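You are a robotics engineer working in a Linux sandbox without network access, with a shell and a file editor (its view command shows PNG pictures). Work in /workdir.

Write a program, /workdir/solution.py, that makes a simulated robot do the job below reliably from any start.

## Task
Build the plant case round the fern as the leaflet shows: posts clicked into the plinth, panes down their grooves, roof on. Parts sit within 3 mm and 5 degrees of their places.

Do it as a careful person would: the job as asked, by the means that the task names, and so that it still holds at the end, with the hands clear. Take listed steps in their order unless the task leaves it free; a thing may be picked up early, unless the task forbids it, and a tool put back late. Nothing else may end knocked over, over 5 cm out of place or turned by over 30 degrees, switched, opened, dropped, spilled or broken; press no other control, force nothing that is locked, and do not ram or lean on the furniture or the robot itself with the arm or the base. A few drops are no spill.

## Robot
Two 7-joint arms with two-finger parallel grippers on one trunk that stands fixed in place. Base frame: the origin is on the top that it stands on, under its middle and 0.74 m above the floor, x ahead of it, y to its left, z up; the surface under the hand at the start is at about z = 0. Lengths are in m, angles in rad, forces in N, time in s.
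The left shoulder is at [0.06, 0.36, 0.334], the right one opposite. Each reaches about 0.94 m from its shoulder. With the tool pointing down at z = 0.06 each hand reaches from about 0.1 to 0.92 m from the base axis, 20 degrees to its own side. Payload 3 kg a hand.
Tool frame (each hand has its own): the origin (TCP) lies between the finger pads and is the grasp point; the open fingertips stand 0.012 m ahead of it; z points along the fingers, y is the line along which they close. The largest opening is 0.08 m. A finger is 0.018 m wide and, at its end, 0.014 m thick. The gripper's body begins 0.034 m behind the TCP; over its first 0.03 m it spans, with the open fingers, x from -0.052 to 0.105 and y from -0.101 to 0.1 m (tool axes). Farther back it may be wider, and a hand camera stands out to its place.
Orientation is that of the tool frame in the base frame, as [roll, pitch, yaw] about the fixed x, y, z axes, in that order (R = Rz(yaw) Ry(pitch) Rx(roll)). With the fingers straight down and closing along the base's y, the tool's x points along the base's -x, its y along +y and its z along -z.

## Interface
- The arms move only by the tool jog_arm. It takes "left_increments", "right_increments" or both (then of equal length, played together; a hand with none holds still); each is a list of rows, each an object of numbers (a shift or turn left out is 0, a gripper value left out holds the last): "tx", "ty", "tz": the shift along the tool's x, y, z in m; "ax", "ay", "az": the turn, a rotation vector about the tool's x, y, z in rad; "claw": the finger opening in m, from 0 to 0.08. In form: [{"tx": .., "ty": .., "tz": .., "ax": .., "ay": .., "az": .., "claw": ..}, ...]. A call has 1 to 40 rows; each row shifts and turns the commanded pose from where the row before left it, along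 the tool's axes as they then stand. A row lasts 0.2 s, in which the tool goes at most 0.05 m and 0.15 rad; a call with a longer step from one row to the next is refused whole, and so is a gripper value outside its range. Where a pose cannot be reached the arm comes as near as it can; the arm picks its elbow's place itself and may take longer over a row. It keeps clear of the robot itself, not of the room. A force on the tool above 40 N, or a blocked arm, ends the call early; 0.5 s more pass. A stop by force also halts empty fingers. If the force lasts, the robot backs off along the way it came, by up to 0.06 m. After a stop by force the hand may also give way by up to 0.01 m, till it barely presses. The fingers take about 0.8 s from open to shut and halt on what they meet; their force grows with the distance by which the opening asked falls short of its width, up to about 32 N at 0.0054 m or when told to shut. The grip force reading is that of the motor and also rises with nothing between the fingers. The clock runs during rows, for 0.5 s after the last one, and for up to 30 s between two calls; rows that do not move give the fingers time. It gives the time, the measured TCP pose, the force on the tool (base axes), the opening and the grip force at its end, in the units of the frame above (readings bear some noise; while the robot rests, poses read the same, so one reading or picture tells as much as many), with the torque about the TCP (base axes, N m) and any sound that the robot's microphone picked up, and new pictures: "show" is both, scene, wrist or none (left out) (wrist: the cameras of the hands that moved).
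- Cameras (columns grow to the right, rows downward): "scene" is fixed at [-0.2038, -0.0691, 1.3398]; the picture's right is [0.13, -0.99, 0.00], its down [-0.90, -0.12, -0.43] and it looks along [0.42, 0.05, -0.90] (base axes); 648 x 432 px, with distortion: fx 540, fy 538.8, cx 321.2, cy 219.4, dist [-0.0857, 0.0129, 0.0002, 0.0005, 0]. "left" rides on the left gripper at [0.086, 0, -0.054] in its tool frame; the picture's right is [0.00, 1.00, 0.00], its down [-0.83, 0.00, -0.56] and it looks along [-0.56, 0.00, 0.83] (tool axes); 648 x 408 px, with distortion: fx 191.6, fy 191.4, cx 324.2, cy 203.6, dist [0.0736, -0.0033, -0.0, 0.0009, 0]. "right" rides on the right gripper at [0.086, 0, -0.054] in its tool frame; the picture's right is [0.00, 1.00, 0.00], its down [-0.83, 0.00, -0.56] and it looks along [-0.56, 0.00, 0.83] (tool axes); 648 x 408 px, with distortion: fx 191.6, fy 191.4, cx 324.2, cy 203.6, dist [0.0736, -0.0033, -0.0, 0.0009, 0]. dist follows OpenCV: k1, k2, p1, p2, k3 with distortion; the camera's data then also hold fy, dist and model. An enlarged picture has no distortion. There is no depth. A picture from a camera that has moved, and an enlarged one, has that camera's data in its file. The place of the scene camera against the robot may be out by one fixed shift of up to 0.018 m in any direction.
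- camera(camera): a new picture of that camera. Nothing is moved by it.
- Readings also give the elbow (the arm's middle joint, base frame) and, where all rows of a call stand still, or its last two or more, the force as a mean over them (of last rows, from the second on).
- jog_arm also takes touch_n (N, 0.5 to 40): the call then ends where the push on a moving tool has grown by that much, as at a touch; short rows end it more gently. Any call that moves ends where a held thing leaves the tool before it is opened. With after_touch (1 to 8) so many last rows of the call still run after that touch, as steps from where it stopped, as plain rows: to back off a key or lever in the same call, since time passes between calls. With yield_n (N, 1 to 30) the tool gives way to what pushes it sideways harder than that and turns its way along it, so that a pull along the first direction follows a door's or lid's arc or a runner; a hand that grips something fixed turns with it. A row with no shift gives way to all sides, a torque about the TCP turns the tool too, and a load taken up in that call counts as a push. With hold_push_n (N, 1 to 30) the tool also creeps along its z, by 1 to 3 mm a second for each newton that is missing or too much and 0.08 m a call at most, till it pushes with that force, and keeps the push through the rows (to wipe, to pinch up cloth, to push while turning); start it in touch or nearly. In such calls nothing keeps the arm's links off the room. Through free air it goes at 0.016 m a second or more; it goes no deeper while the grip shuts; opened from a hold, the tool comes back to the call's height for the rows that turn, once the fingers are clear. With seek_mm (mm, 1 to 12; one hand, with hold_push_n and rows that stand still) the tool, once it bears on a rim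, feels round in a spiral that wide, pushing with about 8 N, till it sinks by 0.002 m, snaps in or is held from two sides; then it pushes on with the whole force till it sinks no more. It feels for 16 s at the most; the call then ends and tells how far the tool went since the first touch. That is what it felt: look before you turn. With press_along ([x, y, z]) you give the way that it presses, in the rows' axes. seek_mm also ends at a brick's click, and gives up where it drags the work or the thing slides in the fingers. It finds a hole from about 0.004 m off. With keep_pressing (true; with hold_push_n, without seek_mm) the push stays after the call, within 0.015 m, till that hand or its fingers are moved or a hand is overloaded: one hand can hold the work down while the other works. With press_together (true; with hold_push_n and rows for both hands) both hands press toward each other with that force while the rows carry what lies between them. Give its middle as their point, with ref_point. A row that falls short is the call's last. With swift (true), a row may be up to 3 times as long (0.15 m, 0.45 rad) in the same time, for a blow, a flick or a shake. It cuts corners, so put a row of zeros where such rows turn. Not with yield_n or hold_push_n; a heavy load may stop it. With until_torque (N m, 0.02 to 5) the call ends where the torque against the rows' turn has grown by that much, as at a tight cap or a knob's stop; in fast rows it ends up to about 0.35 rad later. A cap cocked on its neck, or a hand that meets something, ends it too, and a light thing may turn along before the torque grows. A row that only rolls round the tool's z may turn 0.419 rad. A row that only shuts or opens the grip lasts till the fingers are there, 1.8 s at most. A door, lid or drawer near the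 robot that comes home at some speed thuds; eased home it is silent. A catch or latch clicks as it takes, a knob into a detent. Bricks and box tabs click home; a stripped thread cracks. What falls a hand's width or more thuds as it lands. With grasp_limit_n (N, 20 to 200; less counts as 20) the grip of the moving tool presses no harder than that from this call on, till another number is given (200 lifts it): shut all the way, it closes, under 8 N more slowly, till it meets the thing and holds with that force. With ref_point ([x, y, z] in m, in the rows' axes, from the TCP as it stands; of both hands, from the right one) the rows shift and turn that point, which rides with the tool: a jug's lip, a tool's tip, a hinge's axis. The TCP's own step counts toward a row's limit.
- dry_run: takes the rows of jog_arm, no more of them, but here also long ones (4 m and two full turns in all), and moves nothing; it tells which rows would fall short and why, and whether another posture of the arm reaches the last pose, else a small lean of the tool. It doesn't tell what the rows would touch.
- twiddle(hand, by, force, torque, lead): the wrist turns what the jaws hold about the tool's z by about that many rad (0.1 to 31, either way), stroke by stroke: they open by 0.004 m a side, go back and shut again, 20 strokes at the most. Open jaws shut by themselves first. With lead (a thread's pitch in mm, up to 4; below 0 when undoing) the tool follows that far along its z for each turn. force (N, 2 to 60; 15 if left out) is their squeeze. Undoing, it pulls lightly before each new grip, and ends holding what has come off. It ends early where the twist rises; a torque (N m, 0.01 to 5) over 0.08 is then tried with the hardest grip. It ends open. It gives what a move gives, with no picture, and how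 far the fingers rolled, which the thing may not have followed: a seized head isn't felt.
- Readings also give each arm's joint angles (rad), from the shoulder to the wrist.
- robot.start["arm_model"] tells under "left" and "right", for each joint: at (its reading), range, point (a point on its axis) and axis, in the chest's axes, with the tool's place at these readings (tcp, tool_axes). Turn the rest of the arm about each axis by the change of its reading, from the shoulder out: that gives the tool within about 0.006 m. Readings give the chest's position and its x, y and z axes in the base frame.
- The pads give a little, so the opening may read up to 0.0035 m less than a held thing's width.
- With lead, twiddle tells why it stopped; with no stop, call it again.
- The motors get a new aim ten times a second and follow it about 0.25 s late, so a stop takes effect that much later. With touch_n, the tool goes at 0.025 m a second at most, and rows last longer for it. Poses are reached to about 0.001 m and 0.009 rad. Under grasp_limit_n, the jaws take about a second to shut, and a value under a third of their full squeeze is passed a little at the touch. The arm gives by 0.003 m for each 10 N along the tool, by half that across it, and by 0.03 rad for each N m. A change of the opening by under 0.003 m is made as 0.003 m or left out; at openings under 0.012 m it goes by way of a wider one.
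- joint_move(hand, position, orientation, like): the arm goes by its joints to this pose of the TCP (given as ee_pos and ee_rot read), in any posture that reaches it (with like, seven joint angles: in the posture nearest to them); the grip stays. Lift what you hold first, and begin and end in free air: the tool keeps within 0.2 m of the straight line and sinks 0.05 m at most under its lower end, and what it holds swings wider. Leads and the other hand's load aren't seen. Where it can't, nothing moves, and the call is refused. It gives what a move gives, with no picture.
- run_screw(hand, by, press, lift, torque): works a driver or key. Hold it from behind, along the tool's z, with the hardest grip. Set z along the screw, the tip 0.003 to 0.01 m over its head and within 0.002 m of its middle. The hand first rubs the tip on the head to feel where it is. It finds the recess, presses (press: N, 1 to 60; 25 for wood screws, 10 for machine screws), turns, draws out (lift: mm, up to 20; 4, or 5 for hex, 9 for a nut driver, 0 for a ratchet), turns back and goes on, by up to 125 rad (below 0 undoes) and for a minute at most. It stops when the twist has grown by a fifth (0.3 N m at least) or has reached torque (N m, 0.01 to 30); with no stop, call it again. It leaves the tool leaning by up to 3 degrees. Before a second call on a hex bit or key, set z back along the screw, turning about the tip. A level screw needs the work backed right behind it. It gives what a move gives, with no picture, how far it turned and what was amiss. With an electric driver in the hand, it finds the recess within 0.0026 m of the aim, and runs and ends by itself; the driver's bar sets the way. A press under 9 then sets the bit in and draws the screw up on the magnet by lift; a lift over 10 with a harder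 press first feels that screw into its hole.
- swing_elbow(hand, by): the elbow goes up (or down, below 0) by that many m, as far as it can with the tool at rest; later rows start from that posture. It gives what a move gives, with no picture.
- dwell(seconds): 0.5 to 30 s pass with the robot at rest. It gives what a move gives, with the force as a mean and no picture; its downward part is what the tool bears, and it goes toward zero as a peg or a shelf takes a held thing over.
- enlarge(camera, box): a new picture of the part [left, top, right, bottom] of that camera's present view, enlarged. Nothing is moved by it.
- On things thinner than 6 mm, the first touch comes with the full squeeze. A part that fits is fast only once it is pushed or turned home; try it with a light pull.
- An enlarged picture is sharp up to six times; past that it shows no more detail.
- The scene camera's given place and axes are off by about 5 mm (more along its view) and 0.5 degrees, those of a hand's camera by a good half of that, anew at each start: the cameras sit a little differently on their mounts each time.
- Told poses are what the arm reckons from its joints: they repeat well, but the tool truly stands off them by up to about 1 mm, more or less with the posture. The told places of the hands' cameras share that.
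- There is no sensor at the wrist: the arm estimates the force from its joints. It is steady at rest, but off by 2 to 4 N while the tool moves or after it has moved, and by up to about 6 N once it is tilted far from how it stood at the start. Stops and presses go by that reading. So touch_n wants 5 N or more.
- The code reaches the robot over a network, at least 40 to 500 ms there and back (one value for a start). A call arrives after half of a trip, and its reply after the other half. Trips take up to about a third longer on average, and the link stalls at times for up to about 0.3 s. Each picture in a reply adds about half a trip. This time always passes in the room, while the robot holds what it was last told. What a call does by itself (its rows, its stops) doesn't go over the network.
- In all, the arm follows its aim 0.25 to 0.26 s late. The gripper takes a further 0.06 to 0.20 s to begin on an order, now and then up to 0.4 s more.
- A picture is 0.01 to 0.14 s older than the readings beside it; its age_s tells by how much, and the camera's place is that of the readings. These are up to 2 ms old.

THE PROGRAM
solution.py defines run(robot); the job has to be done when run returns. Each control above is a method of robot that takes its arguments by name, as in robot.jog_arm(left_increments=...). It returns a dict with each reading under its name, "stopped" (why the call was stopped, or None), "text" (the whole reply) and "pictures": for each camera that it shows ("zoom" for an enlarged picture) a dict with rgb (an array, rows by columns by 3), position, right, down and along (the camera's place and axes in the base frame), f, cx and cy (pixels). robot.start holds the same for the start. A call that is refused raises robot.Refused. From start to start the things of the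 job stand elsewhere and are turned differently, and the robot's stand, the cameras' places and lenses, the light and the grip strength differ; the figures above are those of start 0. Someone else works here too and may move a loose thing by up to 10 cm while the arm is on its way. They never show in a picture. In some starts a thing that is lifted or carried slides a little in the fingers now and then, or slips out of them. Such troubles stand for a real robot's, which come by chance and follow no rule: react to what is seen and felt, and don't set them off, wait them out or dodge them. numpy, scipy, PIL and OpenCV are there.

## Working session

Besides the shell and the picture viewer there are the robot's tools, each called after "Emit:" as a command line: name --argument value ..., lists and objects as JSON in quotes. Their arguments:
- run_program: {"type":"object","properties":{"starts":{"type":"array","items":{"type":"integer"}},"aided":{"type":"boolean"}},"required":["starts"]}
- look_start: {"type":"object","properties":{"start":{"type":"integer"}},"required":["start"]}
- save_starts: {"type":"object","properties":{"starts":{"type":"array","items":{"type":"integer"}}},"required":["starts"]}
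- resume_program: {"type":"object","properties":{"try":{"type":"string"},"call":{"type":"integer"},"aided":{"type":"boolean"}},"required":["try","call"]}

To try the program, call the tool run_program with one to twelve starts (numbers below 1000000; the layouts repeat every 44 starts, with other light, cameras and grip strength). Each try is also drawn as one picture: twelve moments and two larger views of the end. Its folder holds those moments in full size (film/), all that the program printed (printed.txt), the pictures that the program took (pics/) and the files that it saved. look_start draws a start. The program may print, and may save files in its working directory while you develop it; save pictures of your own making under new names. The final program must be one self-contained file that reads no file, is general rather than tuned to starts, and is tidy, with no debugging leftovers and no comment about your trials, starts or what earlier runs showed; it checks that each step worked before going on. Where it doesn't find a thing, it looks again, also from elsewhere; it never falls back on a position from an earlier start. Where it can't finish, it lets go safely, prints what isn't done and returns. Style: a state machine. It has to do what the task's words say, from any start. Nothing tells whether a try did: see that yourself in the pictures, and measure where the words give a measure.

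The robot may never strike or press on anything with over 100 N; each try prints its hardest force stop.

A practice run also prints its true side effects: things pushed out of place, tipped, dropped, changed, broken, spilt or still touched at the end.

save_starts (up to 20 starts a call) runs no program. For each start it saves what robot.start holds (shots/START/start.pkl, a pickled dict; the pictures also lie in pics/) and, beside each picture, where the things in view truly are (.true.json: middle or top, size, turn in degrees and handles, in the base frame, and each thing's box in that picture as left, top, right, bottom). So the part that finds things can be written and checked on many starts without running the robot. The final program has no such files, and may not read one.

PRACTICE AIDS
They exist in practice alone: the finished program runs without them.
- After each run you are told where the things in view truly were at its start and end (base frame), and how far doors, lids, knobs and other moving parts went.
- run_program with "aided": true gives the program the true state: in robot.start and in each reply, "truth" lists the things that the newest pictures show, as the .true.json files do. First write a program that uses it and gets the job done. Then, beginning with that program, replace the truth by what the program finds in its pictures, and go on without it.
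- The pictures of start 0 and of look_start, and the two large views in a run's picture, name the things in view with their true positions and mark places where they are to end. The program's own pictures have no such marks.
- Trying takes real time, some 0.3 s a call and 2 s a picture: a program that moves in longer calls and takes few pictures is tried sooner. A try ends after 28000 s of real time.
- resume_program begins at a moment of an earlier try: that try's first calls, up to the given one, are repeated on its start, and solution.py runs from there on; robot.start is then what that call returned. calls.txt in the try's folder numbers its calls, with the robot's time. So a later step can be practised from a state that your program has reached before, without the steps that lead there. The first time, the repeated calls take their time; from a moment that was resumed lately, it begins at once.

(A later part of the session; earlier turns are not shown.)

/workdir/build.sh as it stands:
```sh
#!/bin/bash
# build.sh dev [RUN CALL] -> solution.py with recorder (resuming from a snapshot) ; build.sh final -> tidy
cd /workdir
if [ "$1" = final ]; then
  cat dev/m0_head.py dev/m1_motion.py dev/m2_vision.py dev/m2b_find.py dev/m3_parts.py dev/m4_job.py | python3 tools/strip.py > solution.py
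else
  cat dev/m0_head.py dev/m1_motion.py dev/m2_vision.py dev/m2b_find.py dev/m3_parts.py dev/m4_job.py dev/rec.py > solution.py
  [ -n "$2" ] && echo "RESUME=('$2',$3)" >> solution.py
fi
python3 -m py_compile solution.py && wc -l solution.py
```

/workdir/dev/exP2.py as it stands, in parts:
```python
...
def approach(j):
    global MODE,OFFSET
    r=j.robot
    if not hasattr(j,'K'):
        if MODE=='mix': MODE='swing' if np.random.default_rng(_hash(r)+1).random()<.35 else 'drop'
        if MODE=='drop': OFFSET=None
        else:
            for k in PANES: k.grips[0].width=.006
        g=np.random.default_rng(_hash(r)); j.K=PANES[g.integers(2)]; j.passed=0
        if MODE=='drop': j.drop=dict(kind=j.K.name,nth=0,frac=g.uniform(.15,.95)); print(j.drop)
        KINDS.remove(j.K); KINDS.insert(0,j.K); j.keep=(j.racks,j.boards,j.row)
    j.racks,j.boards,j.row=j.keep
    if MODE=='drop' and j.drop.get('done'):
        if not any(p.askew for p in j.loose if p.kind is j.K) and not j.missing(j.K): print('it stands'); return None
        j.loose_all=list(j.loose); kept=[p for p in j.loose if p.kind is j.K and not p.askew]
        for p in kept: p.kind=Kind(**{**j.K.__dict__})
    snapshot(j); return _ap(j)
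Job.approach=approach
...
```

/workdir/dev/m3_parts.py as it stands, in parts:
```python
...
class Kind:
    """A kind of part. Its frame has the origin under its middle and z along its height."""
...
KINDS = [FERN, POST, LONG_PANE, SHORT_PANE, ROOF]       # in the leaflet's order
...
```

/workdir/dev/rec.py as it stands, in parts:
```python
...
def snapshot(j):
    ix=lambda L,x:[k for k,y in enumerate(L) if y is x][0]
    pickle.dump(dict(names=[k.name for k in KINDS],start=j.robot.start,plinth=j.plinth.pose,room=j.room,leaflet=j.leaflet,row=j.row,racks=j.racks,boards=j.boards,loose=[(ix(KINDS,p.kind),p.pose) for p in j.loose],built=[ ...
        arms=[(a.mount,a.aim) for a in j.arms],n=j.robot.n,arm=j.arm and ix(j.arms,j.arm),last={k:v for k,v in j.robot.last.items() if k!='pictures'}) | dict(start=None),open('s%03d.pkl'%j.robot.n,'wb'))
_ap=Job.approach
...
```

Emit:
run_program --starts '[3009,3013,3016,3017,3018,3019,3020,3021]' --aided true

```text
start 3009: the program ran to its end; ended at 336 s after 168 calls; force stops 0; side effects: none; picture: runs/043_start3009/film.png
truly, at the start (base frame, m): slate plinth middle [0.278, 0.028, 0.015], turned -128.0 degrees; potted button fern middle [0.187, -0.2, 0.06], turned 68.0 degrees; long pane middle [0.438, -0.275, 0.075], turned -90.0 degrees; short pane middle [0.273, -0.275, 0.075], turned -90.0 degrees; short pane middle [0.328, -0.275, 0.075], turned -90.0 degrees; long pane middle [0.383, -0.275, 0.075], turned -90.0 degrees; hipped roof middle [0.343, 0.386, 0.047], turned -11.0 degrees; corner post middle [0.214, 0.449, 0.087], turned -91.0 degrees; corner post middle [0.212, 0.379, 0.087], turned -91.0 degrees; corner post middle [0.21, 0.309, 0.087], turned -91.0 degrees; corner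 post middle [0.209, 0.239, 0.087], turned -91.0 degrees; case leaflet middle [0.595, 0.023, 0.133], turned -91.0 degrees; potted snake plant middle [0.603, 0.585, 0.289], turned 90.0 degrees; left case parts board middle [0.316, 0.341, 0.014], turned -91.0 degrees; yellow cloth middle [0.398, 0.648, 0.025], its own corners [[0.466, 0.712, 0.001], [0.411, 0.628, 0.001], [0.316, 0.516, 0.001], [0.359, 0.741, 0.004]], 25% lying open; right case parts board middle [0.32, -0.275, 0.019], turned -90.0 degrees
truly, at the end (base frame, m): slate plinth middle [0.278, 0.028, 0.015], turned -128.0 degrees; potted button fern middle [0.187, -0.2, 0.06], turned 68.0 degrees; long pane middle [0.482, -0.32, 0.028], turned -90.0 degrees; short pane middle [0.273, -0.275, 0.075], turned -90.0 degrees; short pane middle [0.328, -0.275, 0.075], turned -90.0 degrees; long pane middle [0.383, -0.275, 0.075], turned -90.0 degrees; hipped roof middle [0.343, 0.386, 0.047], turned -11.0 degrees; corner post middle [0.214, 0.449, 0.087], turned -91.0 degrees; corner post middle [0.212, 0.379, 0.087], turned -91.0 degrees; corner post middle [0.21, 0.309, 0.087], turned -91.0 degrees; corner post middle [0.209, 0.239, 0.087], turned -91.0 degrees
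{'kind': 'long pane', 'nth': 0, 'frac': 0.8098351809848886}
dropped by the test
list index out of range
list index out of range
list index out of range
list index out of range
list index out of range
list index out of range
not done: long pane, long pane, fern, post, post, post, post, short pane, short pane, roof
t 336.2 calls 168 cpu 128 MB 583

start 3013: the program ran to its end; ended at 361 s after 178 calls; force stops 0; side effects: none; picture: runs/043_start3013/film.png
truly, at the start (base frame, m): slate plinth middle [0.382, 0.017, 0.015], turned -36.0 degrees; long pane middle [0.488, -0.275, 0.075], turned -90.0 degrees; short pane middle [0.323, -0.275, 0.075], turned -90.0 degrees; short pane middle [0.378, -0.275, 0.075], turned -90.0 degrees; long pane middle [0.433, -0.275, 0.075], turned -90.0 degrees; hipped roof middle [0.409, 0.266, 0.047], turned 81.0 degrees; corner post middle [0.243, 0.441, 0.087], turned -87.0 degrees; corner post middle [0.246, 0.371, 0.087], turned -87.0 degrees; corner post middle [0.25, 0.302, 0.087], turned -87.0 degrees; corner post middle [0.253, 0.232, 0.087], turned -87.0 degrees; case leaflet middle [0.647, 0.031, 0.133], turned -89.0 degrees; left case parts board middle [0.353, 0.341, 0.014], turned -87.0 degrees; right case parts board middle [0.37, -0.275, 0.019], turned -90.0 degrees; potted snake plant middle [0.653, 0.585, 0.289], turned 90.0 degrees
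truly, at the end (base frame, m): slate plinth middle [0.382, 0.017, 0.015], turned -36.0 degrees; potted button fern middle [0.121, -0.125, 0.051], turned -82.0 degrees; long pane middle [0.526, -0.105, 0.037], turned -87.0 degrees; short pane middle [0.323, -0.275, 0.075], turned -90.0 degrees; short pane middle [0.378, -0.275, 0.075], turned -90.0 degrees; long pane middle [0.433, -0.275, 0.075], turned -90.0 degrees; hipped roof middle [0.409, 0.266, 0.047], turned 81.0 degrees; corner post middle [0.243, 0.441, 0.087], turned -87.0 degrees; corner post middle [0.246, 0.371, 0.087], turned -87.0 degrees; corner post middle [0.25, 0.302, 0.087], turned -87.0 degrees; corner post middle [0.253, 0.232, 0.087], turned -87.0 degrees
{'kind': 'long pane', 'nth': 0, 'frac': 0.46577897808856406}
dropped by the test
list index out of range
list index out of range
list index out of range
list index out of range
list index out of range
list index out of range
not done: long pane, long pane, fern, post, post, post, post, short pane, short pane, roof
t 360.7 calls 178 cpu 124 MB 585

start 3016: the program ran to its end; ended at 343 s after 161 calls; force stops 0; side effects: none; picture: runs/043_start3016/film.png
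truly, at the start (base frame, m): slate plinth middle [0.367, -0.039, 0.015], turned -86.0 degrees; potted button fern middle [0.066, -0.172, 0.051], turned -71.0 degrees; long pane middle [0.439, -0.325, 0.075], turned -90.0 degrees; short pane middle [0.274, -0.325, 0.075], turned -90.0 degrees; short pane middle [0.329, -0.325, 0.075], turned -90.0 degrees; long pane middle [0.384, -0.325, 0.075], turned -90.0 degrees; hipped roof middle [0.424, 0.323, 0.047], turned 146.0 degrees; corner post middle [0.215, 0.39, 0.087], turned -90.0 degrees; corner post middle [0.215, 0.32, 0.087], turned -90.0 degrees; corner post middle [0.215, 0.25, 0.087], turned -90.0 degrees; corner post middle [0.215, 0.18, 0.087], turned -90.0 degrees; potted snake plant middle [0.602, 0.535, 0.289], turned 90.0 degrees; case leaflet middle [0.59, -0.02, 0.133], turned -90.0 degrees; right case parts board middle [0.32, -0.325, 0.019], turned -90.0 degrees; left case parts board middle [0.32, 0.285, 0.014], turned -90.0 degrees; yellow cloth middle [0.397, 0.598, 0.025], its own corners [[0.465, 0.663, 0.001], [0.411, 0.578, 0.001], [0.316, 0.466, 0.001], [0.359, 0.691, 0.004]], 25% lying open
truly, at the end (base frame, m): slate plinth middle [0.367, -0.039, 0.015], turned -86.0 degrees; potted button fern middle [0.066, -0.172, 0.051], turned -71.0 degrees; long pane middle [0.439, -0.326, 0.075], turned -90.0 degrees; short pane middle [0.425, -0.186, 0.019], turned 19.0 degrees; short pane middle [0.328, -0.325, 0.075], turned -90.0 degrees; long pane middle [0.386, -0.325, 0.075], turned -90.0 degrees; hipped roof middle [0.424, 0.323, 0.047], turned 146.0 degrees; corner post middle [0.215, 0.39, 0.087], turned -90.0 degrees; corner post middle [0.215, 0.32, 0.087], turned -90.0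 degrees; corner post middle [0.215, 0.25, 0.087], turned -90.0 degrees; corner post middle [0.215, 0.18, 0.087], turned -90.0 degrees; right case parts board middle [0.32, -0.325, 0.019], turned -90.0 degrees
{'kind': 'short pane', 'nth': 0, 'frac': 0.8443155010803196}
dropped by the test
list index out of range
list index out of range
list index out of range
list index out of range
list index out of range
list index out of range
not done: short pane, short pane, fern, post, post, post, post, long pane, long pane, roof
t 342.9 calls 161 cpu 130 MB 592

start 3017: the program ran to its end; ended at 120 s after 61 calls; force stops 0; side effects: pc pane1 is still touched; picture: runs/043_start3017/film.png
truly, at the start (base frame, m): slate plinth middle [0.345, -0.087, 0.015], turned -159.0 degrees; long pane middle [0.488, -0.375, 0.075], turned -90.0 degrees; short pane middle [0.323, -0.375, 0.075], turned -90.0 degrees; short pane middle [0.378, -0.375, 0.075], turned -90.0 degrees; long pane middle [0.433, -0.375, 0.075], turned -90.0 degrees; hipped roof middle [0.371, 0.334, 0.047], turned -3.0 degrees; corner post middle [0.244, 0.35, 0.087], turned -92.0 degrees; corner post middle [0.241, 0.28, 0.087], turned -92.0 degrees; corner post middle [0.238, 0.21, 0.087], turned -92.0 degrees; corner post middle [0.236, 0.14, 0.087], turned -92.0 degrees; case leaflet middle [0.647, -0.055, 0.133], turned -90.0 degrees; right case parts board middle [0.37, -0.375, 0.019], turned -90.0 degrees; potted snake plant middle [0.653, 0.485, 0.289], turned 90.0 degrees
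truly, at the end (base frame, m): slate plinth middle [0.345, -0.087, 0.015], turned -159.0 degrees; potted button fern middle [0.163, -0.246, 0.051], turned -141.0 degrees; long pane middle [0.488, -0.375, 0.075], turned -90.0 degrees; short pane middle [0.422, -0.061, 0.264], turned -69.0 degrees; short pane middle [0.378, -0.375, 0.075], turned -90.0 degrees; long pane middle [0.433, -0.375, 0.075], turned -90.0 degrees; hipped roof middle [0.371, 0.334, 0.047], turned -3.0 degrees; corner post middle [0.244, 0.35, 0.087], turned -92.0 degrees; corner post middle [0.241, 0.28, 0.087], turned -92.0 degrees; corner post middle [0.238, 0.21, 0.087], turned -92.0 degrees; corner post middle [0.236, 0.14, 0.087], turned -92.0 degrees; case leaflet middle [0.647, -0.055, 0.133], turned -90.0 degrees; left case parts board middle [0.344, 0.241, 0.014], turned -92.0 degrees; right case parts board middle [0.37, -0.375, 0.019], turned -90.0 degrees
{'kind': 'short pane', 'nth': 0, 'frac': 0.868173046781688}
dropped by the test
held well after 0
t 119.0 calls 61 cpu 19 MB 387

start 3018: the program ran to its end; ended at 365 s after 171 calls; force stops 0; side effects: none; picture: runs/043_start3018/film.png
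truly, at the start (base frame, m): slate plinth middle [0.317, 0.107, 0.015], turned 20.0 degrees; potted button fern middle [0.233, -0.209, 0.06], turned 89.0 degrees; long pane middle [0.488, -0.225, 0.075], turned -90.0 degrees; short pane middle [0.323, -0.225, 0.075], turned -90.0 degrees; short pane middle [0.378, -0.225, 0.075], turned -90.0 degrees; long pane middle [0.433, -0.225, 0.075], turned -90.0 degrees; hipped roof middle [0.506, 0.388, 0.047], turned -4.0 degrees; corner post middle [0.265, 0.49, 0.087], turned -90.0 degrees; corner post middle [0.265, 0.42, 0.087], turned -90.0 degrees; corner post middle [0.265, 0.35, 0.087], turned -90.0 degrees; corner post middle [0.265, 0.28, 0.087], turned -90.0 degrees; case leaflet middle [0.64, 0.08, 0.133], turned -90.0 degrees; left case parts board middle [0.37, 0.385, 0.014], turned -90.0 degrees; potted snake plant middle [0.653, 0.635, 0.289], turned 90.0 degrees; right case parts board middle [0.37, -0.225, 0.019], turned -90.0 degrees; yellow cloth middle [0.448, 0.698, 0.025], its own corners [[0.516, 0.762, 0.001], [0.461, 0.678, 0.001], [0.366, 0.566, 0.001], [0.409, 0.791, 0.004]], 25% lying open
truly, at the end (base frame, m): slate plinth middle [0.317, 0.107, 0.015], turned 20.0 degrees; potted button fern middle [0.226, -0.209, 0.06], turned 88.0 degrees; long pane middle [0.488, -0.225, 0.075], turned -90.0 degrees; short pane middle [0.314, -0.212, 0.039], turned -92.0 degrees; short pane middle [0.383, -0.225, 0.074], turned -90.0 degrees; long pane middle [0.433, -0.225, 0.075], turned -90.0 degrees; hipped roof middle [0.506, 0.388, 0.047], turned -4.0 degrees; corner post middle [0.265, 0.49, 0.087], turned -90.0 degrees; corner post middle [0.265, 0.42, 0.087], turned -90.0 degrees;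 corner post middle [0.265, 0.35, 0.087], turned -90.0 degrees; corner post middle [0.265, 0.28, 0.087], turned -90.0 degrees; right case parts board middle [0.37, -0.225, 0.019], turned -90.0 degrees
{'kind': 'short pane', 'nth': 0, 'frac': 0.2940524856087039}
dropped by the test
list index out of range
list index out of range
list index out of range
list index out of range
list index out of range
list index out of range
not done: short pane, short pane, fern, post, post, post, post, long pane, long pane, roof
t 365.1 calls 171 cpu 130 MB 581

start 3019: the program ran to its end; ended at 385 s after 172 calls; force stops 0; side effects: none; picture: runs/043_start3019/film.png
truly, at the start (base frame, m): slate plinth middle [0.299, 0.029, 0.015], turned -58.0 degrees; potted button fern middle [0.247, -0.223, 0.06], turned 146.0 degrees; long pane middle [0.489, -0.275, 0.075], turned -90.0 degrees; short pane middle [0.324, -0.275, 0.075], turned -90.0 degrees; short pane middle [0.379, -0.275, 0.075], turned -90.0 degrees; long pane middle [0.434, -0.275, 0.075], turned -90.0 degrees; hipped roof middle [0.47, 0.366, 0.047], turned -17.0 degrees; corner post middle [0.253, 0.448, 0.087], turned -95.0 degrees; corner post middle [0.247, 0.378, 0.087], turned -95.0 degrees; corner post middle [0.242, 0.309, 0.087], turned -95.0 degrees; corner post middle [0.236, 0.239, 0.087], turned -95.0 degrees; case leaflet middle [0.64, 0.03, 0.133], turned -90.0 degrees; left case parts board middle [0.349, 0.335, 0.014], turned -95.0 degrees; right case parts board middle [0.37, -0.275, 0.019], turned -90.0 degrees; potted snake plant middle [0.652, 0.585, 0.289], turned 90.0 degrees
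truly, at the end (base frame, m): slate plinth middle [0.299, 0.029, 0.015], turned -58.0 degrees; potted button fern middle [0.247, -0.221, 0.06], turned 147.0 degrees; long pane middle [0.489, -0.275, 0.075], turned -90.0 degrees; short pane middle [0.233, -0.311, 0.011], turned -110.0 degrees; short pane middle [0.379, -0.275, 0.075], turned -90.0 degrees; long pane middle [0.434, -0.275, 0.075], turned -90.0 degrees; hipped roof middle [0.47, 0.366, 0.047], turned -17.0 degrees; corner post middle [0.253, 0.448, 0.087], turned -95.0 degrees; corner post middle [0.247, 0.378, 0.087], turned -95.0 degrees; corner post middle [0.242, 0.309, 0.087], turned -95.0 degrees; corner post middle [0.236, 0.239, 0.087], turned -95.0 degrees; right case parts board middle [0.37, -0.275, 0.019], turned -90.0 degrees
{'kind': 'short pane', 'nth': 0, 'frac': 0.5706028458063517}
dropped by the test
list index out of range
list index out of range
list index out of range
list index out of range
list index out of range
list index out of range
not done: short pane, short pane, fern, post, post, post, post, long pane, long pane, roof
t 385.1 calls 172 cpu 130 MB 585

start 3020: the program ran to its end; ended at 366 s after 171 calls; force stops 0; side effects: none; picture: runs/043_start3020/film.png
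truly, at the start (base frame, m): slate plinth middle [0.381, 0.049, 0.015], turned -168.0 degrees; potted button fern middle [0.276, -0.168, 0.06], turned 72.0 degrees; long pane middle [0.488, -0.275, 0.075], turned -90.0 degrees; short pane middle [0.323, -0.275, 0.075], turned -90.0 degrees; short pane middle [0.378, -0.275, 0.075], turned -90.0 degrees; long pane middle [0.433, -0.275, 0.075], turned -90.0 degrees; hipped roof middle [0.428, 0.259, 0.047], turned 180.0 degrees; corner post middle [0.265, 0.44, 0.087], turned -90.0 degrees; corner post middle [0.265, 0.37, 0.087], turned -90.0 degrees; corner post middle [0.265, 0.3, 0.087], turned -90.0 degrees; corner post middle [0.265, 0.23, 0.087], turned -90.0 degrees; case leaflet middle [0.645, 0.02, 0.133], turned -90.0 degrees; potted snake plant middle [0.653, 0.585, 0.289], turned 90.0 degrees; left case parts board middle [0.37, 0.335, 0.014], turned -90.0 degrees; right case parts board middle [0.37, -0.275, 0.019], turned -90.0 degrees; yellow cloth middle [0.448, 0.648, 0.025], its own corners [[0.516, 0.712, 0.001], [0.461, 0.628, 0.001], [0.366, 0.516, 0.001], [0.409, 0.741, 0.004]], 25% lying open
truly, at the end (base frame, m): slate plinth middle [0.381, 0.049, 0.015], turned -168.0 degrees; potted button fern middle [0.276, -0.168, 0.06], turned 72.0 degrees; long pane middle [0.488, -0.275, 0.075], turned -90.0 degrees; short pane middle [0.295, -0.26, 0.034], turned -93.0 degrees; short pane middle [0.378, -0.275, 0.075], turned -90.0 degrees; long pane middle [0.433, -0.275, 0.075], turned -90.0 degrees; hipped roof middle [0.428, 0.259, 0.047], turned 180.0 degrees; corner post middle [0.265, 0.44, 0.087], turned -90.0 degrees; corner post middle [0.265, 0.37, 0.087], turned -90.0 degrees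; corner post middle [0.265, 0.3, 0.087], turned -90.0 degrees; corner post middle [0.265, 0.23, 0.087], turned -90.0 degrees; right case parts board middle [0.37, -0.275, 0.019], turned -90.0 degrees
{'kind': 'short pane', 'nth': 0, 'frac': 0.703466560210454}
dropped by the test
list index out of range
list index out of range
list index out of range
list index out of range
list index out of range
list index out of range
not done: short pane, short pane, fern, post, post, post, post, long pane, long pane, roof
t 365.8 calls 171 cpu 128 MB 582

start 3021: the program ran to its end; ended at 115 s after 60 calls; force stops 0; side effects: pc pane1 is still touched; picture: runs/043_start3021/film.png
truly, at the start (base frame, m): slate plinth middle [0.418, 0.094, 0.015], turned 178.0 degrees; potted button fern middle [0.157, -0.082, 0.051], turned -164.0 degrees; long pane middle [0.489, -0.225, 0.075], turned -90.0 degrees; short pane middle [0.324, -0.225, 0.075], turned -90.0 degrees; short pane middle [0.379, -0.225, 0.075], turned -90.0 degrees; long pane middle [0.434, -0.225, 0.075], turned -90.0 degrees; hipped roof middle [0.395, 0.413, 0.047], turned 35.0 degrees; corner post middle [0.255, 0.499, 0.087], turned -92.0 degrees; corner post middle [0.252, 0.429, 0.087], turned -92.0 degrees; corner post middle [0.249, 0.359, 0.087], turned -92.0 degrees; corner post middle [0.246, 0.289, 0.087], turned -92.0 degrees; case leaflet middle [0.64, 0.08, 0.133], turned -90.0 degrees; potted snake plant middle [0.652, 0.635, 0.289], turned 90.0 degrees; yellow cloth middle [0.447, 0.698, 0.025], its own corners [[0.515, 0.763, 0.001], [0.461, 0.678, 0.001], [0.366, 0.566, 0.001], [0.409, 0.791, 0.004]], 25% lying open; left case parts board middle [0.355,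 0.389, 0.014], turned -92.0 degrees
truly, at the end (base frame, m): slate plinth middle [0.418, 0.094, 0.015], turned 178.0 degrees; potted button fern middle [0.157, -0.082, 0.051], turned -164.0 degrees; long pane middle [0.489, -0.225, 0.075], turned -90.0 degrees; short pane middle [0.34, 0.094, 0.264], turned -92.0 degrees; short pane middle [0.379, -0.225, 0.075], turned -90.0 degrees; long pane middle [0.434, -0.225, 0.075], turned -90.0 degrees; hipped roof middle [0.395, 0.413, 0.047], turned 35.0 degrees; corner post middle [0.255, 0.499, 0.087], turned -92.0 degrees; corner post middle [0.252, 0.429, 0.087], turned -92.0 degrees; corner post middle [0.249, 0.359, 0.087], turned -92.0 degrees; corner post middle [0.246, 0.289, 0.087], turned -92.0 degrees; case leaflet middle [0.64, 0.08, 0.133], turned -90.0 degrees; left case parts board middle [0.355, 0.389, 0.014], turned -92.0 degrees; right case parts board middle [0.37, -0.225, 0.019], turned -90.0 degrees
{'kind': 'short pane', 'nth': 0, 'frac': 0.23939358143024464}
dropped by the test
held well after 0
t 114.1 calls 60 cpu 20 MB 397
```

```bash
cd /workdir && grep -A12 Traceback runs/043_start3009/log.txt | head -30; cat dev/m2b_find.py
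```

```text
# ---------------------------------------------------------------- finding things by their colours

GREEN, CLAY, LEAF, BRASS, WARM, DARK, PAPER, WEIGHT = range(8)
CELL = 0.003
CARVE = 0.1             # green counts by its harmonic mean, so one view that misses it carves it away
BROOD = 300             # so many poses are improved side by side
BENCH = np.array([[-0.26, -0.72], [0.78, 0.75]])


def ramp(value, low, high):
    return np.clip((value - low) / (high - low), 0, 1)


def colour_layers(view):
    """How much each pixel looks like each material, and what the pixel counts for."""
    level = np.log(cv2.GaussianBlur(view.rgb, (0, 0), 0.7) + 10)
    level -= np.median(level[::4, ::4].reshape(-1, 3), 0)
    red, blue, light = level[..., 0] - level[..., 1], level[..., 2] - level[..., 1], level[..., 1]
    grid = np.mgrid[2:view.size[0]:4, 2:view.size[1]:4].T
    rays = cv2.undistortPoints(((grid - view.centre) / view.focal).reshape(-1, 1, 2), np.eye(3), view.lens)[:, 0]
    camera = inverse(view.tool) @ view.camera
    free = ~view.gripper.hides(camera[:3, 3], carry(camera, np.c_[rays, np.ones(len(rays))]))
    weight = cv2.resize(cv2.erode(free.reshape(grid.shape[:2]).astype(np.float32), None), tuple(view.size))
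    layers = [ramp(-red - 0.65 * blue - 0.14 * np.minimum(light, 0), 0.07, 0.17) * ramp(blue, -0.45, -0.3),
              ramp(red, 0.22, 0.34) * ramp(blue, -0.6, -0.4),
              ramp(-red, 0.1, 0.25) * ramp(-blue, 0.2, 0.35),
              ramp(-blue, 0.3, 0.55) * ramp(red, -0.05, 0.05),
              ramp(red - blue, -0.08, 0.25),
              ramp(-light, 0.3, 1.0),
              ramp(light - cv2.GaussianBlur(light, (0, 0), 25), 0.0, 0.2) * ramp(red - blue, 0.25, 0.15),
              weight]
    return np.dstack(layers).astype(np.float32)


def full_score(marks):
    return 255 * np.maximum(marks[:, 4], 0).sum()


class Survey:
    """Several wide views, projected onto level sheets above the bench, on which things are sought by their marks."""

    def __init__(self, views):
        self.views, self.layers, self.sheets = views, [colour_layers(view) for view in views], {}
        for layers in self.layers:
            layers[..., GREEN] = 1 / (layers[..., GREEN] + CARVE)
            layers[..., :WEIGHT] *= layers[..., WEIGHT:]
        self.grid = np.moveaxis(np.mgrid[BENCH[0, 0]:BENCH[1, 0]:CELL, BENCH[0, 1]:BENCH[1, 1]:CELL], 0, 2)

    def sheet(self, level):
        if level not in self.sheets:
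            points = np.dstack([self.grid, np.full(self.grid.shape[:2], level * 0.005)]).astype(np.float32)
            total = 0
            for view, layers in zip(self.views, self.layers):
                local = carry(inverse(view.camera).astype(np.float32), points)
                pixels = view.pixels(local)
                nearness = (0.3 / np.linalg.norm(local, axis=2, keepdims=True)) ** 2
                total = total + np.dstack([pick_pixels(half, pixels) for half in np.dsplit(layers, 2)]) * nearness
            sheet = np.moveaxis(total / (total[..., WEIGHT:] + 0.03), 2, 0).astype(np.float32, order="C")
            sheet[GREEN] = 1 / (sheet[GREEN] + (1 - sheet[WEIGHT]) * 2) - CARVE
            self.sheets[level] = np.round(np.clip(sheet[:WEIGHT], 0, 1) * 255).astype(np.uint8)
        return self.sheets[level]

    def nearest_views(self, point):
        views = [view for view in self.views if view.covers(view.pixels(carry(inverse(view.camera), point)), 20)]
        return sorted(views, key=lambda view: np.linalg.norm(view.camera[:3, 3] - point))[:3]

    def score(self, marks, pose):
        """How well the marks show at one pose."""
        total = 0.0
        for point, (material, weight) in zip(carry(pose, marks[:, :3]), marks[:, 3:]):
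            i, j = np.clip(np.round((point[:2] - BENCH[0]) / CELL).astype(int), 0, np.array(self.grid.shape[:2]) - 1)
            total += weight * self.sheet(round(point[2] / 0.005))[int(material)][i, j]
        return total / full_score(marks)

    def find(self, marks, rests, count=1, taken=()):
        """The best (score, pose) pairs for marks (x, y, z, material, weight) among the rests, anywhere on the bench."""
        border = 45
        rows, columns = np.array(self.grid.shape[:2]) - 2 * border
        best, which = np.full((rows, columns), -np.inf, np.float32), np.zeros((rows, columns), int)
        for k, rest in enumerate(rests):
            score = np.zeros((rows, columns), np.float32)
            for (x, y, z), (material, weight) in zip(carry(rest, marks[:, :3]), marks[:, 3:]):
                i, j = border + round(x / CELL), border + round(y / CELL)
                sheet = self.sheet(round(z / 0.005))[int(material)]
                score += np.multiply(sheet[i:i + rows, j:j + columns], weight, dtype=np.float32)
            which[score > best] = k
            best = np.maximum(best, score)
        places = np.dstack([self.grid[border:-border, border:-border], np.zeros((rows, columns))])
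        if len(taken):
            best[block_distance(places + 0.001 * UP, taken) <= 0] = -np.inf
        found = []
        for _ in range(count if rests else 0):
            at = np.unravel_index(np.argmax(best), best.shape)
            found.append((best[at] / full_score(marks), shifted(rests[which[at]], places[at])))
            best[np.linalg.norm(places - places[at], axis=2) < 0.03] = -np.inf
        return found


class Greenery:
    """How green each cell is in the space that a survey shows between two heights, but for the blocks that are taken."""

    def __init__(self, survey, low, high, taken):
        levels = range(round(low / 0.005), round(high / 0.005))
        green = np.dstack([survey.sheet(level)[GREEN] for level in levels]).astype(np.float32) / 255
        self.origin, self.step = np.r_[BENCH[0], levels[0] * 0.005], np.array([CELL, CELL, 0.005])
        fine, coarse, wide = (gaussian_filter(green, blur / self.step) for blur in (0.0015, 0.004, 0.012))
        for cells in np.array_split(np.argwhere((fine > 0.1) & (np.abs(fine - wide) > 0.02)), 100):
            hidden = tuple(cells[block_distance(self.origin + cells * self.step, taken) < 0].T)
            fine[hidden] = coarse[hidden] = 0
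        self.points = self.origin + np.argwhere(fine - wide > 0.35) * self.step
        self.blurred, self.sharp = np.pad(coarse - wide, 1), np.pad(fine, 1)
        self.random = np.random.default_rng(0)

    def scores(self, green, marks, poses):
        points = (poses[:, :3, :3] @ marks[:, :3].T + poses[:, :3, 3:]).transpose(0, 2, 1)
        cells = np.clip(np.round((points - self.origin) / self.step).astype(int) + 1, 0, np.array(green.shape) - 1)
        return green[tuple(cells.T)].T @ marks[:, 4] * 255 / full_score(marks)

    def throws(self, marks, count):
        """Poses at random, each with one of its marks on a green cell."""
        poses = np.tile(np.eye(4), (count, 1, 1))
        poses[:, :3, :3] = Rotation.random(count, self.random).as_matrix()
        on = self.random.choice(marks[marks[:, 4] > 0, :3], count)
        poses[:, :3, 3] = self.random.choice(self.points, count) - (poses[:, :3, :3] @ on[..., None])[..., 0]
        return poses

    def breed(self, marks, poses):
        """Improves the best of the poses by ever smaller random steps, and returns (score, pose) pairs."""
        poses = poses[np.argsort(-self.scores(self.blurred, marks, poses))[:BROOD]]
        for size in np.geomspace(1, 0.08, 24):
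            steps = np.tile(np.eye(4), (BROOD * 16, 1, 1))
            steps[:, :3, :3] = turn(self.random.normal(size=(len(steps), 3)) * 0.2 * size)
            pivots = self.random.choice(marks[:, :3], len(steps))
            steps[:, :3, 3] = pivots - (steps[:, :3, :3] @ pivots[..., None])[..., 0]
            steps[:, :3, 3] += self.random.normal(size=pivots.shape) * 0.008 * size
            steps[::16] = np.eye(4)
            poses = np.repeat(poses, 16, 0) @ steps
            scores = self.scores(self.blurred if size > 0.2 else self.sharp, marks, poses).reshape(BROOD, 16)
            poses = poses[np.arange(BROOD) * 16 + scores.argmax(1)]
        return list(zip(scores.max(1), poses))

    def find(self, marks, count):
        """The best (score, pose) pairs for the marks, each in a place of its own."""
        bred = [pair for _ in range(12) for pair in self.breed(marks, self.throws(marks, 30000))]
        middle, found = marks[:, :3].mean(0), []
        while bred and len(found) < count:
            found.append(max(bred, key=lambda pair: pair[0]))
            place = carry(found[-1][1], middle)
            bred = [(score, pose) for score, pose in bred if np.linalg.norm(carry(pose, middle) - place) > 0.025]
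        return found


def spots(material, weight, points):
    """Marks at these points that share one weight."""
    return np.array([(*point, material, weight / len(points)) for point in points])


def round_about(radius, z, count=8, x=0.0, y=0.0):
    return [(x + radius * np.cos(a), y + radius * np.sin(a), z) for a in np.arange(count) * 2 * np.pi / count]


def turned(rest, period, step):
    return [upright((0, 0, 0), yaw * DEG) @ rest for yaw in np.arange(0, period, step)]


PLINTH_MARKS = np.vstack([
    spots(WARM, 1, round_about(0.0273, 0.029, 12)),
    spots(WARM, -1, round_about(0.04, PLINTH_TOP) + [(0.06 * a, 0.045 * b, PLINTH_TOP) for a, b in CORNERS]),
    spots(DARK, 1, [(*SOCKET * corner, PLINTH_TOP) for corner in CORNERS]),
    spots(DARK, -1, [(*(SOCKET - back) * corner, PLINTH_TOP) for corner in CORNERS for back in 0.016 * np.eye(2)])])
FERN_MARKS = np.vstack([
    spots(CLAY, 2, [point for z in (0.008, 0.022, 0.036) for point in round_about(0.016, z, 6)]),
    spots(CLAY, -1.5, round_about(0.04, 0.025) + [(0, 0, -0.02), (0, 0, 0.075)]),
    spots(LEAF, 1, [(0, 0, z) for z in (0.07, 0.08, 0.09)])])
POST_MARKS = np.vstack([
    spots(GREEN, 1, [(0, 0, z) for z in (0.03, 0.06, 0.09, 0.12)]),
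    spots(GREEN, 1, round_about(0.006, 0.148, 4)),
    spots(GREEN, -1.5, round_about(0.021, 0.148) + round_about(0.021, 0.1, 4) + [(0, 0, 0.175)])])
ROOF_MARKS = np.vstack([
    spots(GREEN, 2, [(x, 0.067 * b, 0.011) for x in np.linspace(-0.085, 0.085, 5) for b in (-1, 1)]
          + [(0.087 * a, y, 0.011) for y in (-0.035, 0, 0.035) for a in (-1, 1)]),
    spots(GREEN, -2, [(x, y * b, 0.011) for x in (-0.05, 0, 0.05) for y in (0.045, 0.084) for b in (-1, 1)]
          + [(x * a, y, 0.011) for y in (-0.03, 0.03) for x in (0.062, 0.104) for a in (-1, 1)]),
    spots(BRASS, 1, round_about(0.004, 0.066, 4))])
LEAFLET_HALF, LEAFLET_SLOPE = 0.21, 0.51
LEAFLET_MARKS = np.vstack([
    spots(PAPER, 1, [(0.004, y, 0.008) for y in np.linspace(-0.13, 0.13, 9)]),
    spots(PAPER, -1, [(-0.012, y, 0.0) for y in np.linspace(-0.13, 0.13, 9)])])
LEAFLET_ENDS = np.vstack([
    spots(PAPER, inside, [(0.004 + LEAFLET_SLOPE * z, side * (LEAFLET_HALF - inside * off), z)
                          for side, off, z in product((-1, 1), (0.005, 0.011), np.linspace(0.01, 0.13, 5))])
    for inside in (1, -1)])


def pane_marks(half):
    rail = np.linspace(-half + 0.01, half - 0.01, 7)
    return np.vstack([
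        spots(GREEN, 1, [(x, 0, 0.127) for x in rail]),
        spots(GREEN, 1, [(side * (half - 0.005), 0, z) for side in (-1, 1) for z in (0.04, 0.07, 0.1)]),
        spots(GREEN, -0.7, [(x, y, 0.131) for x in rail[1::2] for y in (-0.013, 0.013)]),
        spots(GREEN, -0.7, [(side * (half + 0.008), 0, z) for side in (-1, 1) for z in (0.1, 0.127)]),
        spots(GREEN, -0.3, [(x, 0, 0.07) for x in rail[2:5]])])


def frame_marks(half):
    """The four bars of a pane's frame, for a search among all poses."""
    def ring(inset, count):
        corners = [((half - inset) * a, 0, (PANE_HEIGHT / 2 - inset) * b + PANE_HEIGHT / 2) for a, b in CORNERS]
        return np.linspace(corners, np.roll(corners, 1, 0), count, endpoint=False).reshape(-1, 3)
    return np.vstack([spots(GREEN, 1, ring(0.0045, 7)), spots(GREEN, -0.4, ring(-0.009, 3)), spots(GREEN, -0.4, ring(0.024, 2))])
```

```bash
cd /workdir && grep -n -B8 -m1 "list index" runs/043_start3009/log.txt | cut -c1-220; python3 - <<'E'
s=open('dev/exP2.py').read()
s=s.replace("        j.loose_all=list(j.loose); kept=","        snapshot(j); kept=").replace("        for p in kept: p.kind=Kind(**{**j.K.__dict__})\n    snapshot(j); return _ap(j)","        for p in kept: p.kind=Kind(**{**j.K.__dict__})\n    return _ap(j)")
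s=s.replace("        snapshot(j); kept=","        for p in j.loose: p.kind=next(k for k in KINDS if k.name==p.kind.name)\n        snapshot(j); kept=")
open('dev/exP2.py','w').write(s)
E
cat dev/exP2.py | sed -n 12,24p; grep -h "found" runs/043_start30{09,13,16,18,19,20}/log.txt | grep -i pane | awk '{print}' | cut -c1-160 | head -5
```

```text
211-  # found 0.5116 <long pane [233.2 392.7   8.6] rot [ -0.51  -0.06 100.45] sup 0.23/0>
212-    truth long pane [0.383, -0.275, 0.075] yaw -90.0 tilt 1 mine-true [-150.4  667.5   -0.9] yaw 100.5 tilt 0.5
213-  # found 0.8084 <long pane [ 418.5 -321.2   52.7] rot [-110.9    -0.24  -89.96] sup 0.40/0>
214-    truth long pane [0.482, -0.32, 0.028] yaw -90.0 tilt 111 mine-true [-2.3 -1.3  1.4] yaw -90.0 tilt 110.9
215-  # found 0.5349 <long pane [ 72.5 617.6  99.9] rot [53.55 13.91 21.58] sup 0.22/0>
216-    truth long pane [0.383, -0.275, 0.075] yaw -90.0 tilt 1 mine-true [-282.4  847.    62.7] yaw 21.6 tilt 54.8
217-  # found 0.5067 <long pane [ 530.  -307.9   38. ] rot [-76.98 -16.35  99.69] sup 0.21/0>
218-    truth long pane [0.482, -0.32, 0.028] yaw -90.0 tilt 111 mine-true [-14.2  -2.8  24.1] yaw 99.7 tilt 77.5
219:!! list index out of range
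        if MODE=='drop': j.drop=dict(kind=j.K.name,nth=0,frac=g.uniform(.15,.95)); print(j.drop)
        KINDS.remove(j.K); KINDS.insert(0,j.K); j.keep=(j.racks,j.boards,j.row)
    j.racks,j.boards,j.row=j.keep
    if MODE=='drop' and j.drop.get('done'):
        if not any(p.askew for p in j.loose if p.kind is j.K) and not j.missing(j.K): print('it stands'); return None
        for p in j.loose: p.kind=next(k for k in KINDS if k.name==p.kind.name)
        snapshot(j); kept=[p for p in j.loose if p.kind is j.K and not p.askew]
        for p in kept: p.kind=Kind(**{**j.K.__dict__})
    return _ap(j)
Job.approach=approach
_lu=Job.line_up; _to=Job.take_over
def take_over(j,*a): j.passed+=1; return _to(j,*a)
Job.take_over=take_over
  # found 0.7703 <long pane [ 436.3 -274.9    8. ] rot [-0.72  0.03 89.73] sup 0.63/0>
  # found 0.6242 <long pane [ 381.  -274.7    8.3] rot [-0.57 -0.09 89.45] sup 0.49/0>
  # found 0.4929 <long pane [225.7 389.1   9. ] rot [-0.06 -0.16 95.2 ] sup 0.24/0>
  # found 0.4365 <long pane [ 324.3 -255.2    8.8] rot [-0.1   0.03 90.04] sup 0.36/0>
  # found 0.4263 <long pane [231.6 298.2   9. ] rot [ 0.05 -0.02 65.61] sup 0.12/0>
```

```bash
cd /workdir && ./build.sh dev && cat dev/exP2.py >> solution.py && echo "MODE='drop'; OFFSET=None; MOST_TROUBLES=7" >> solution.py && python3 -m py_compile solution.py
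```

```text
2327 solution.py
```

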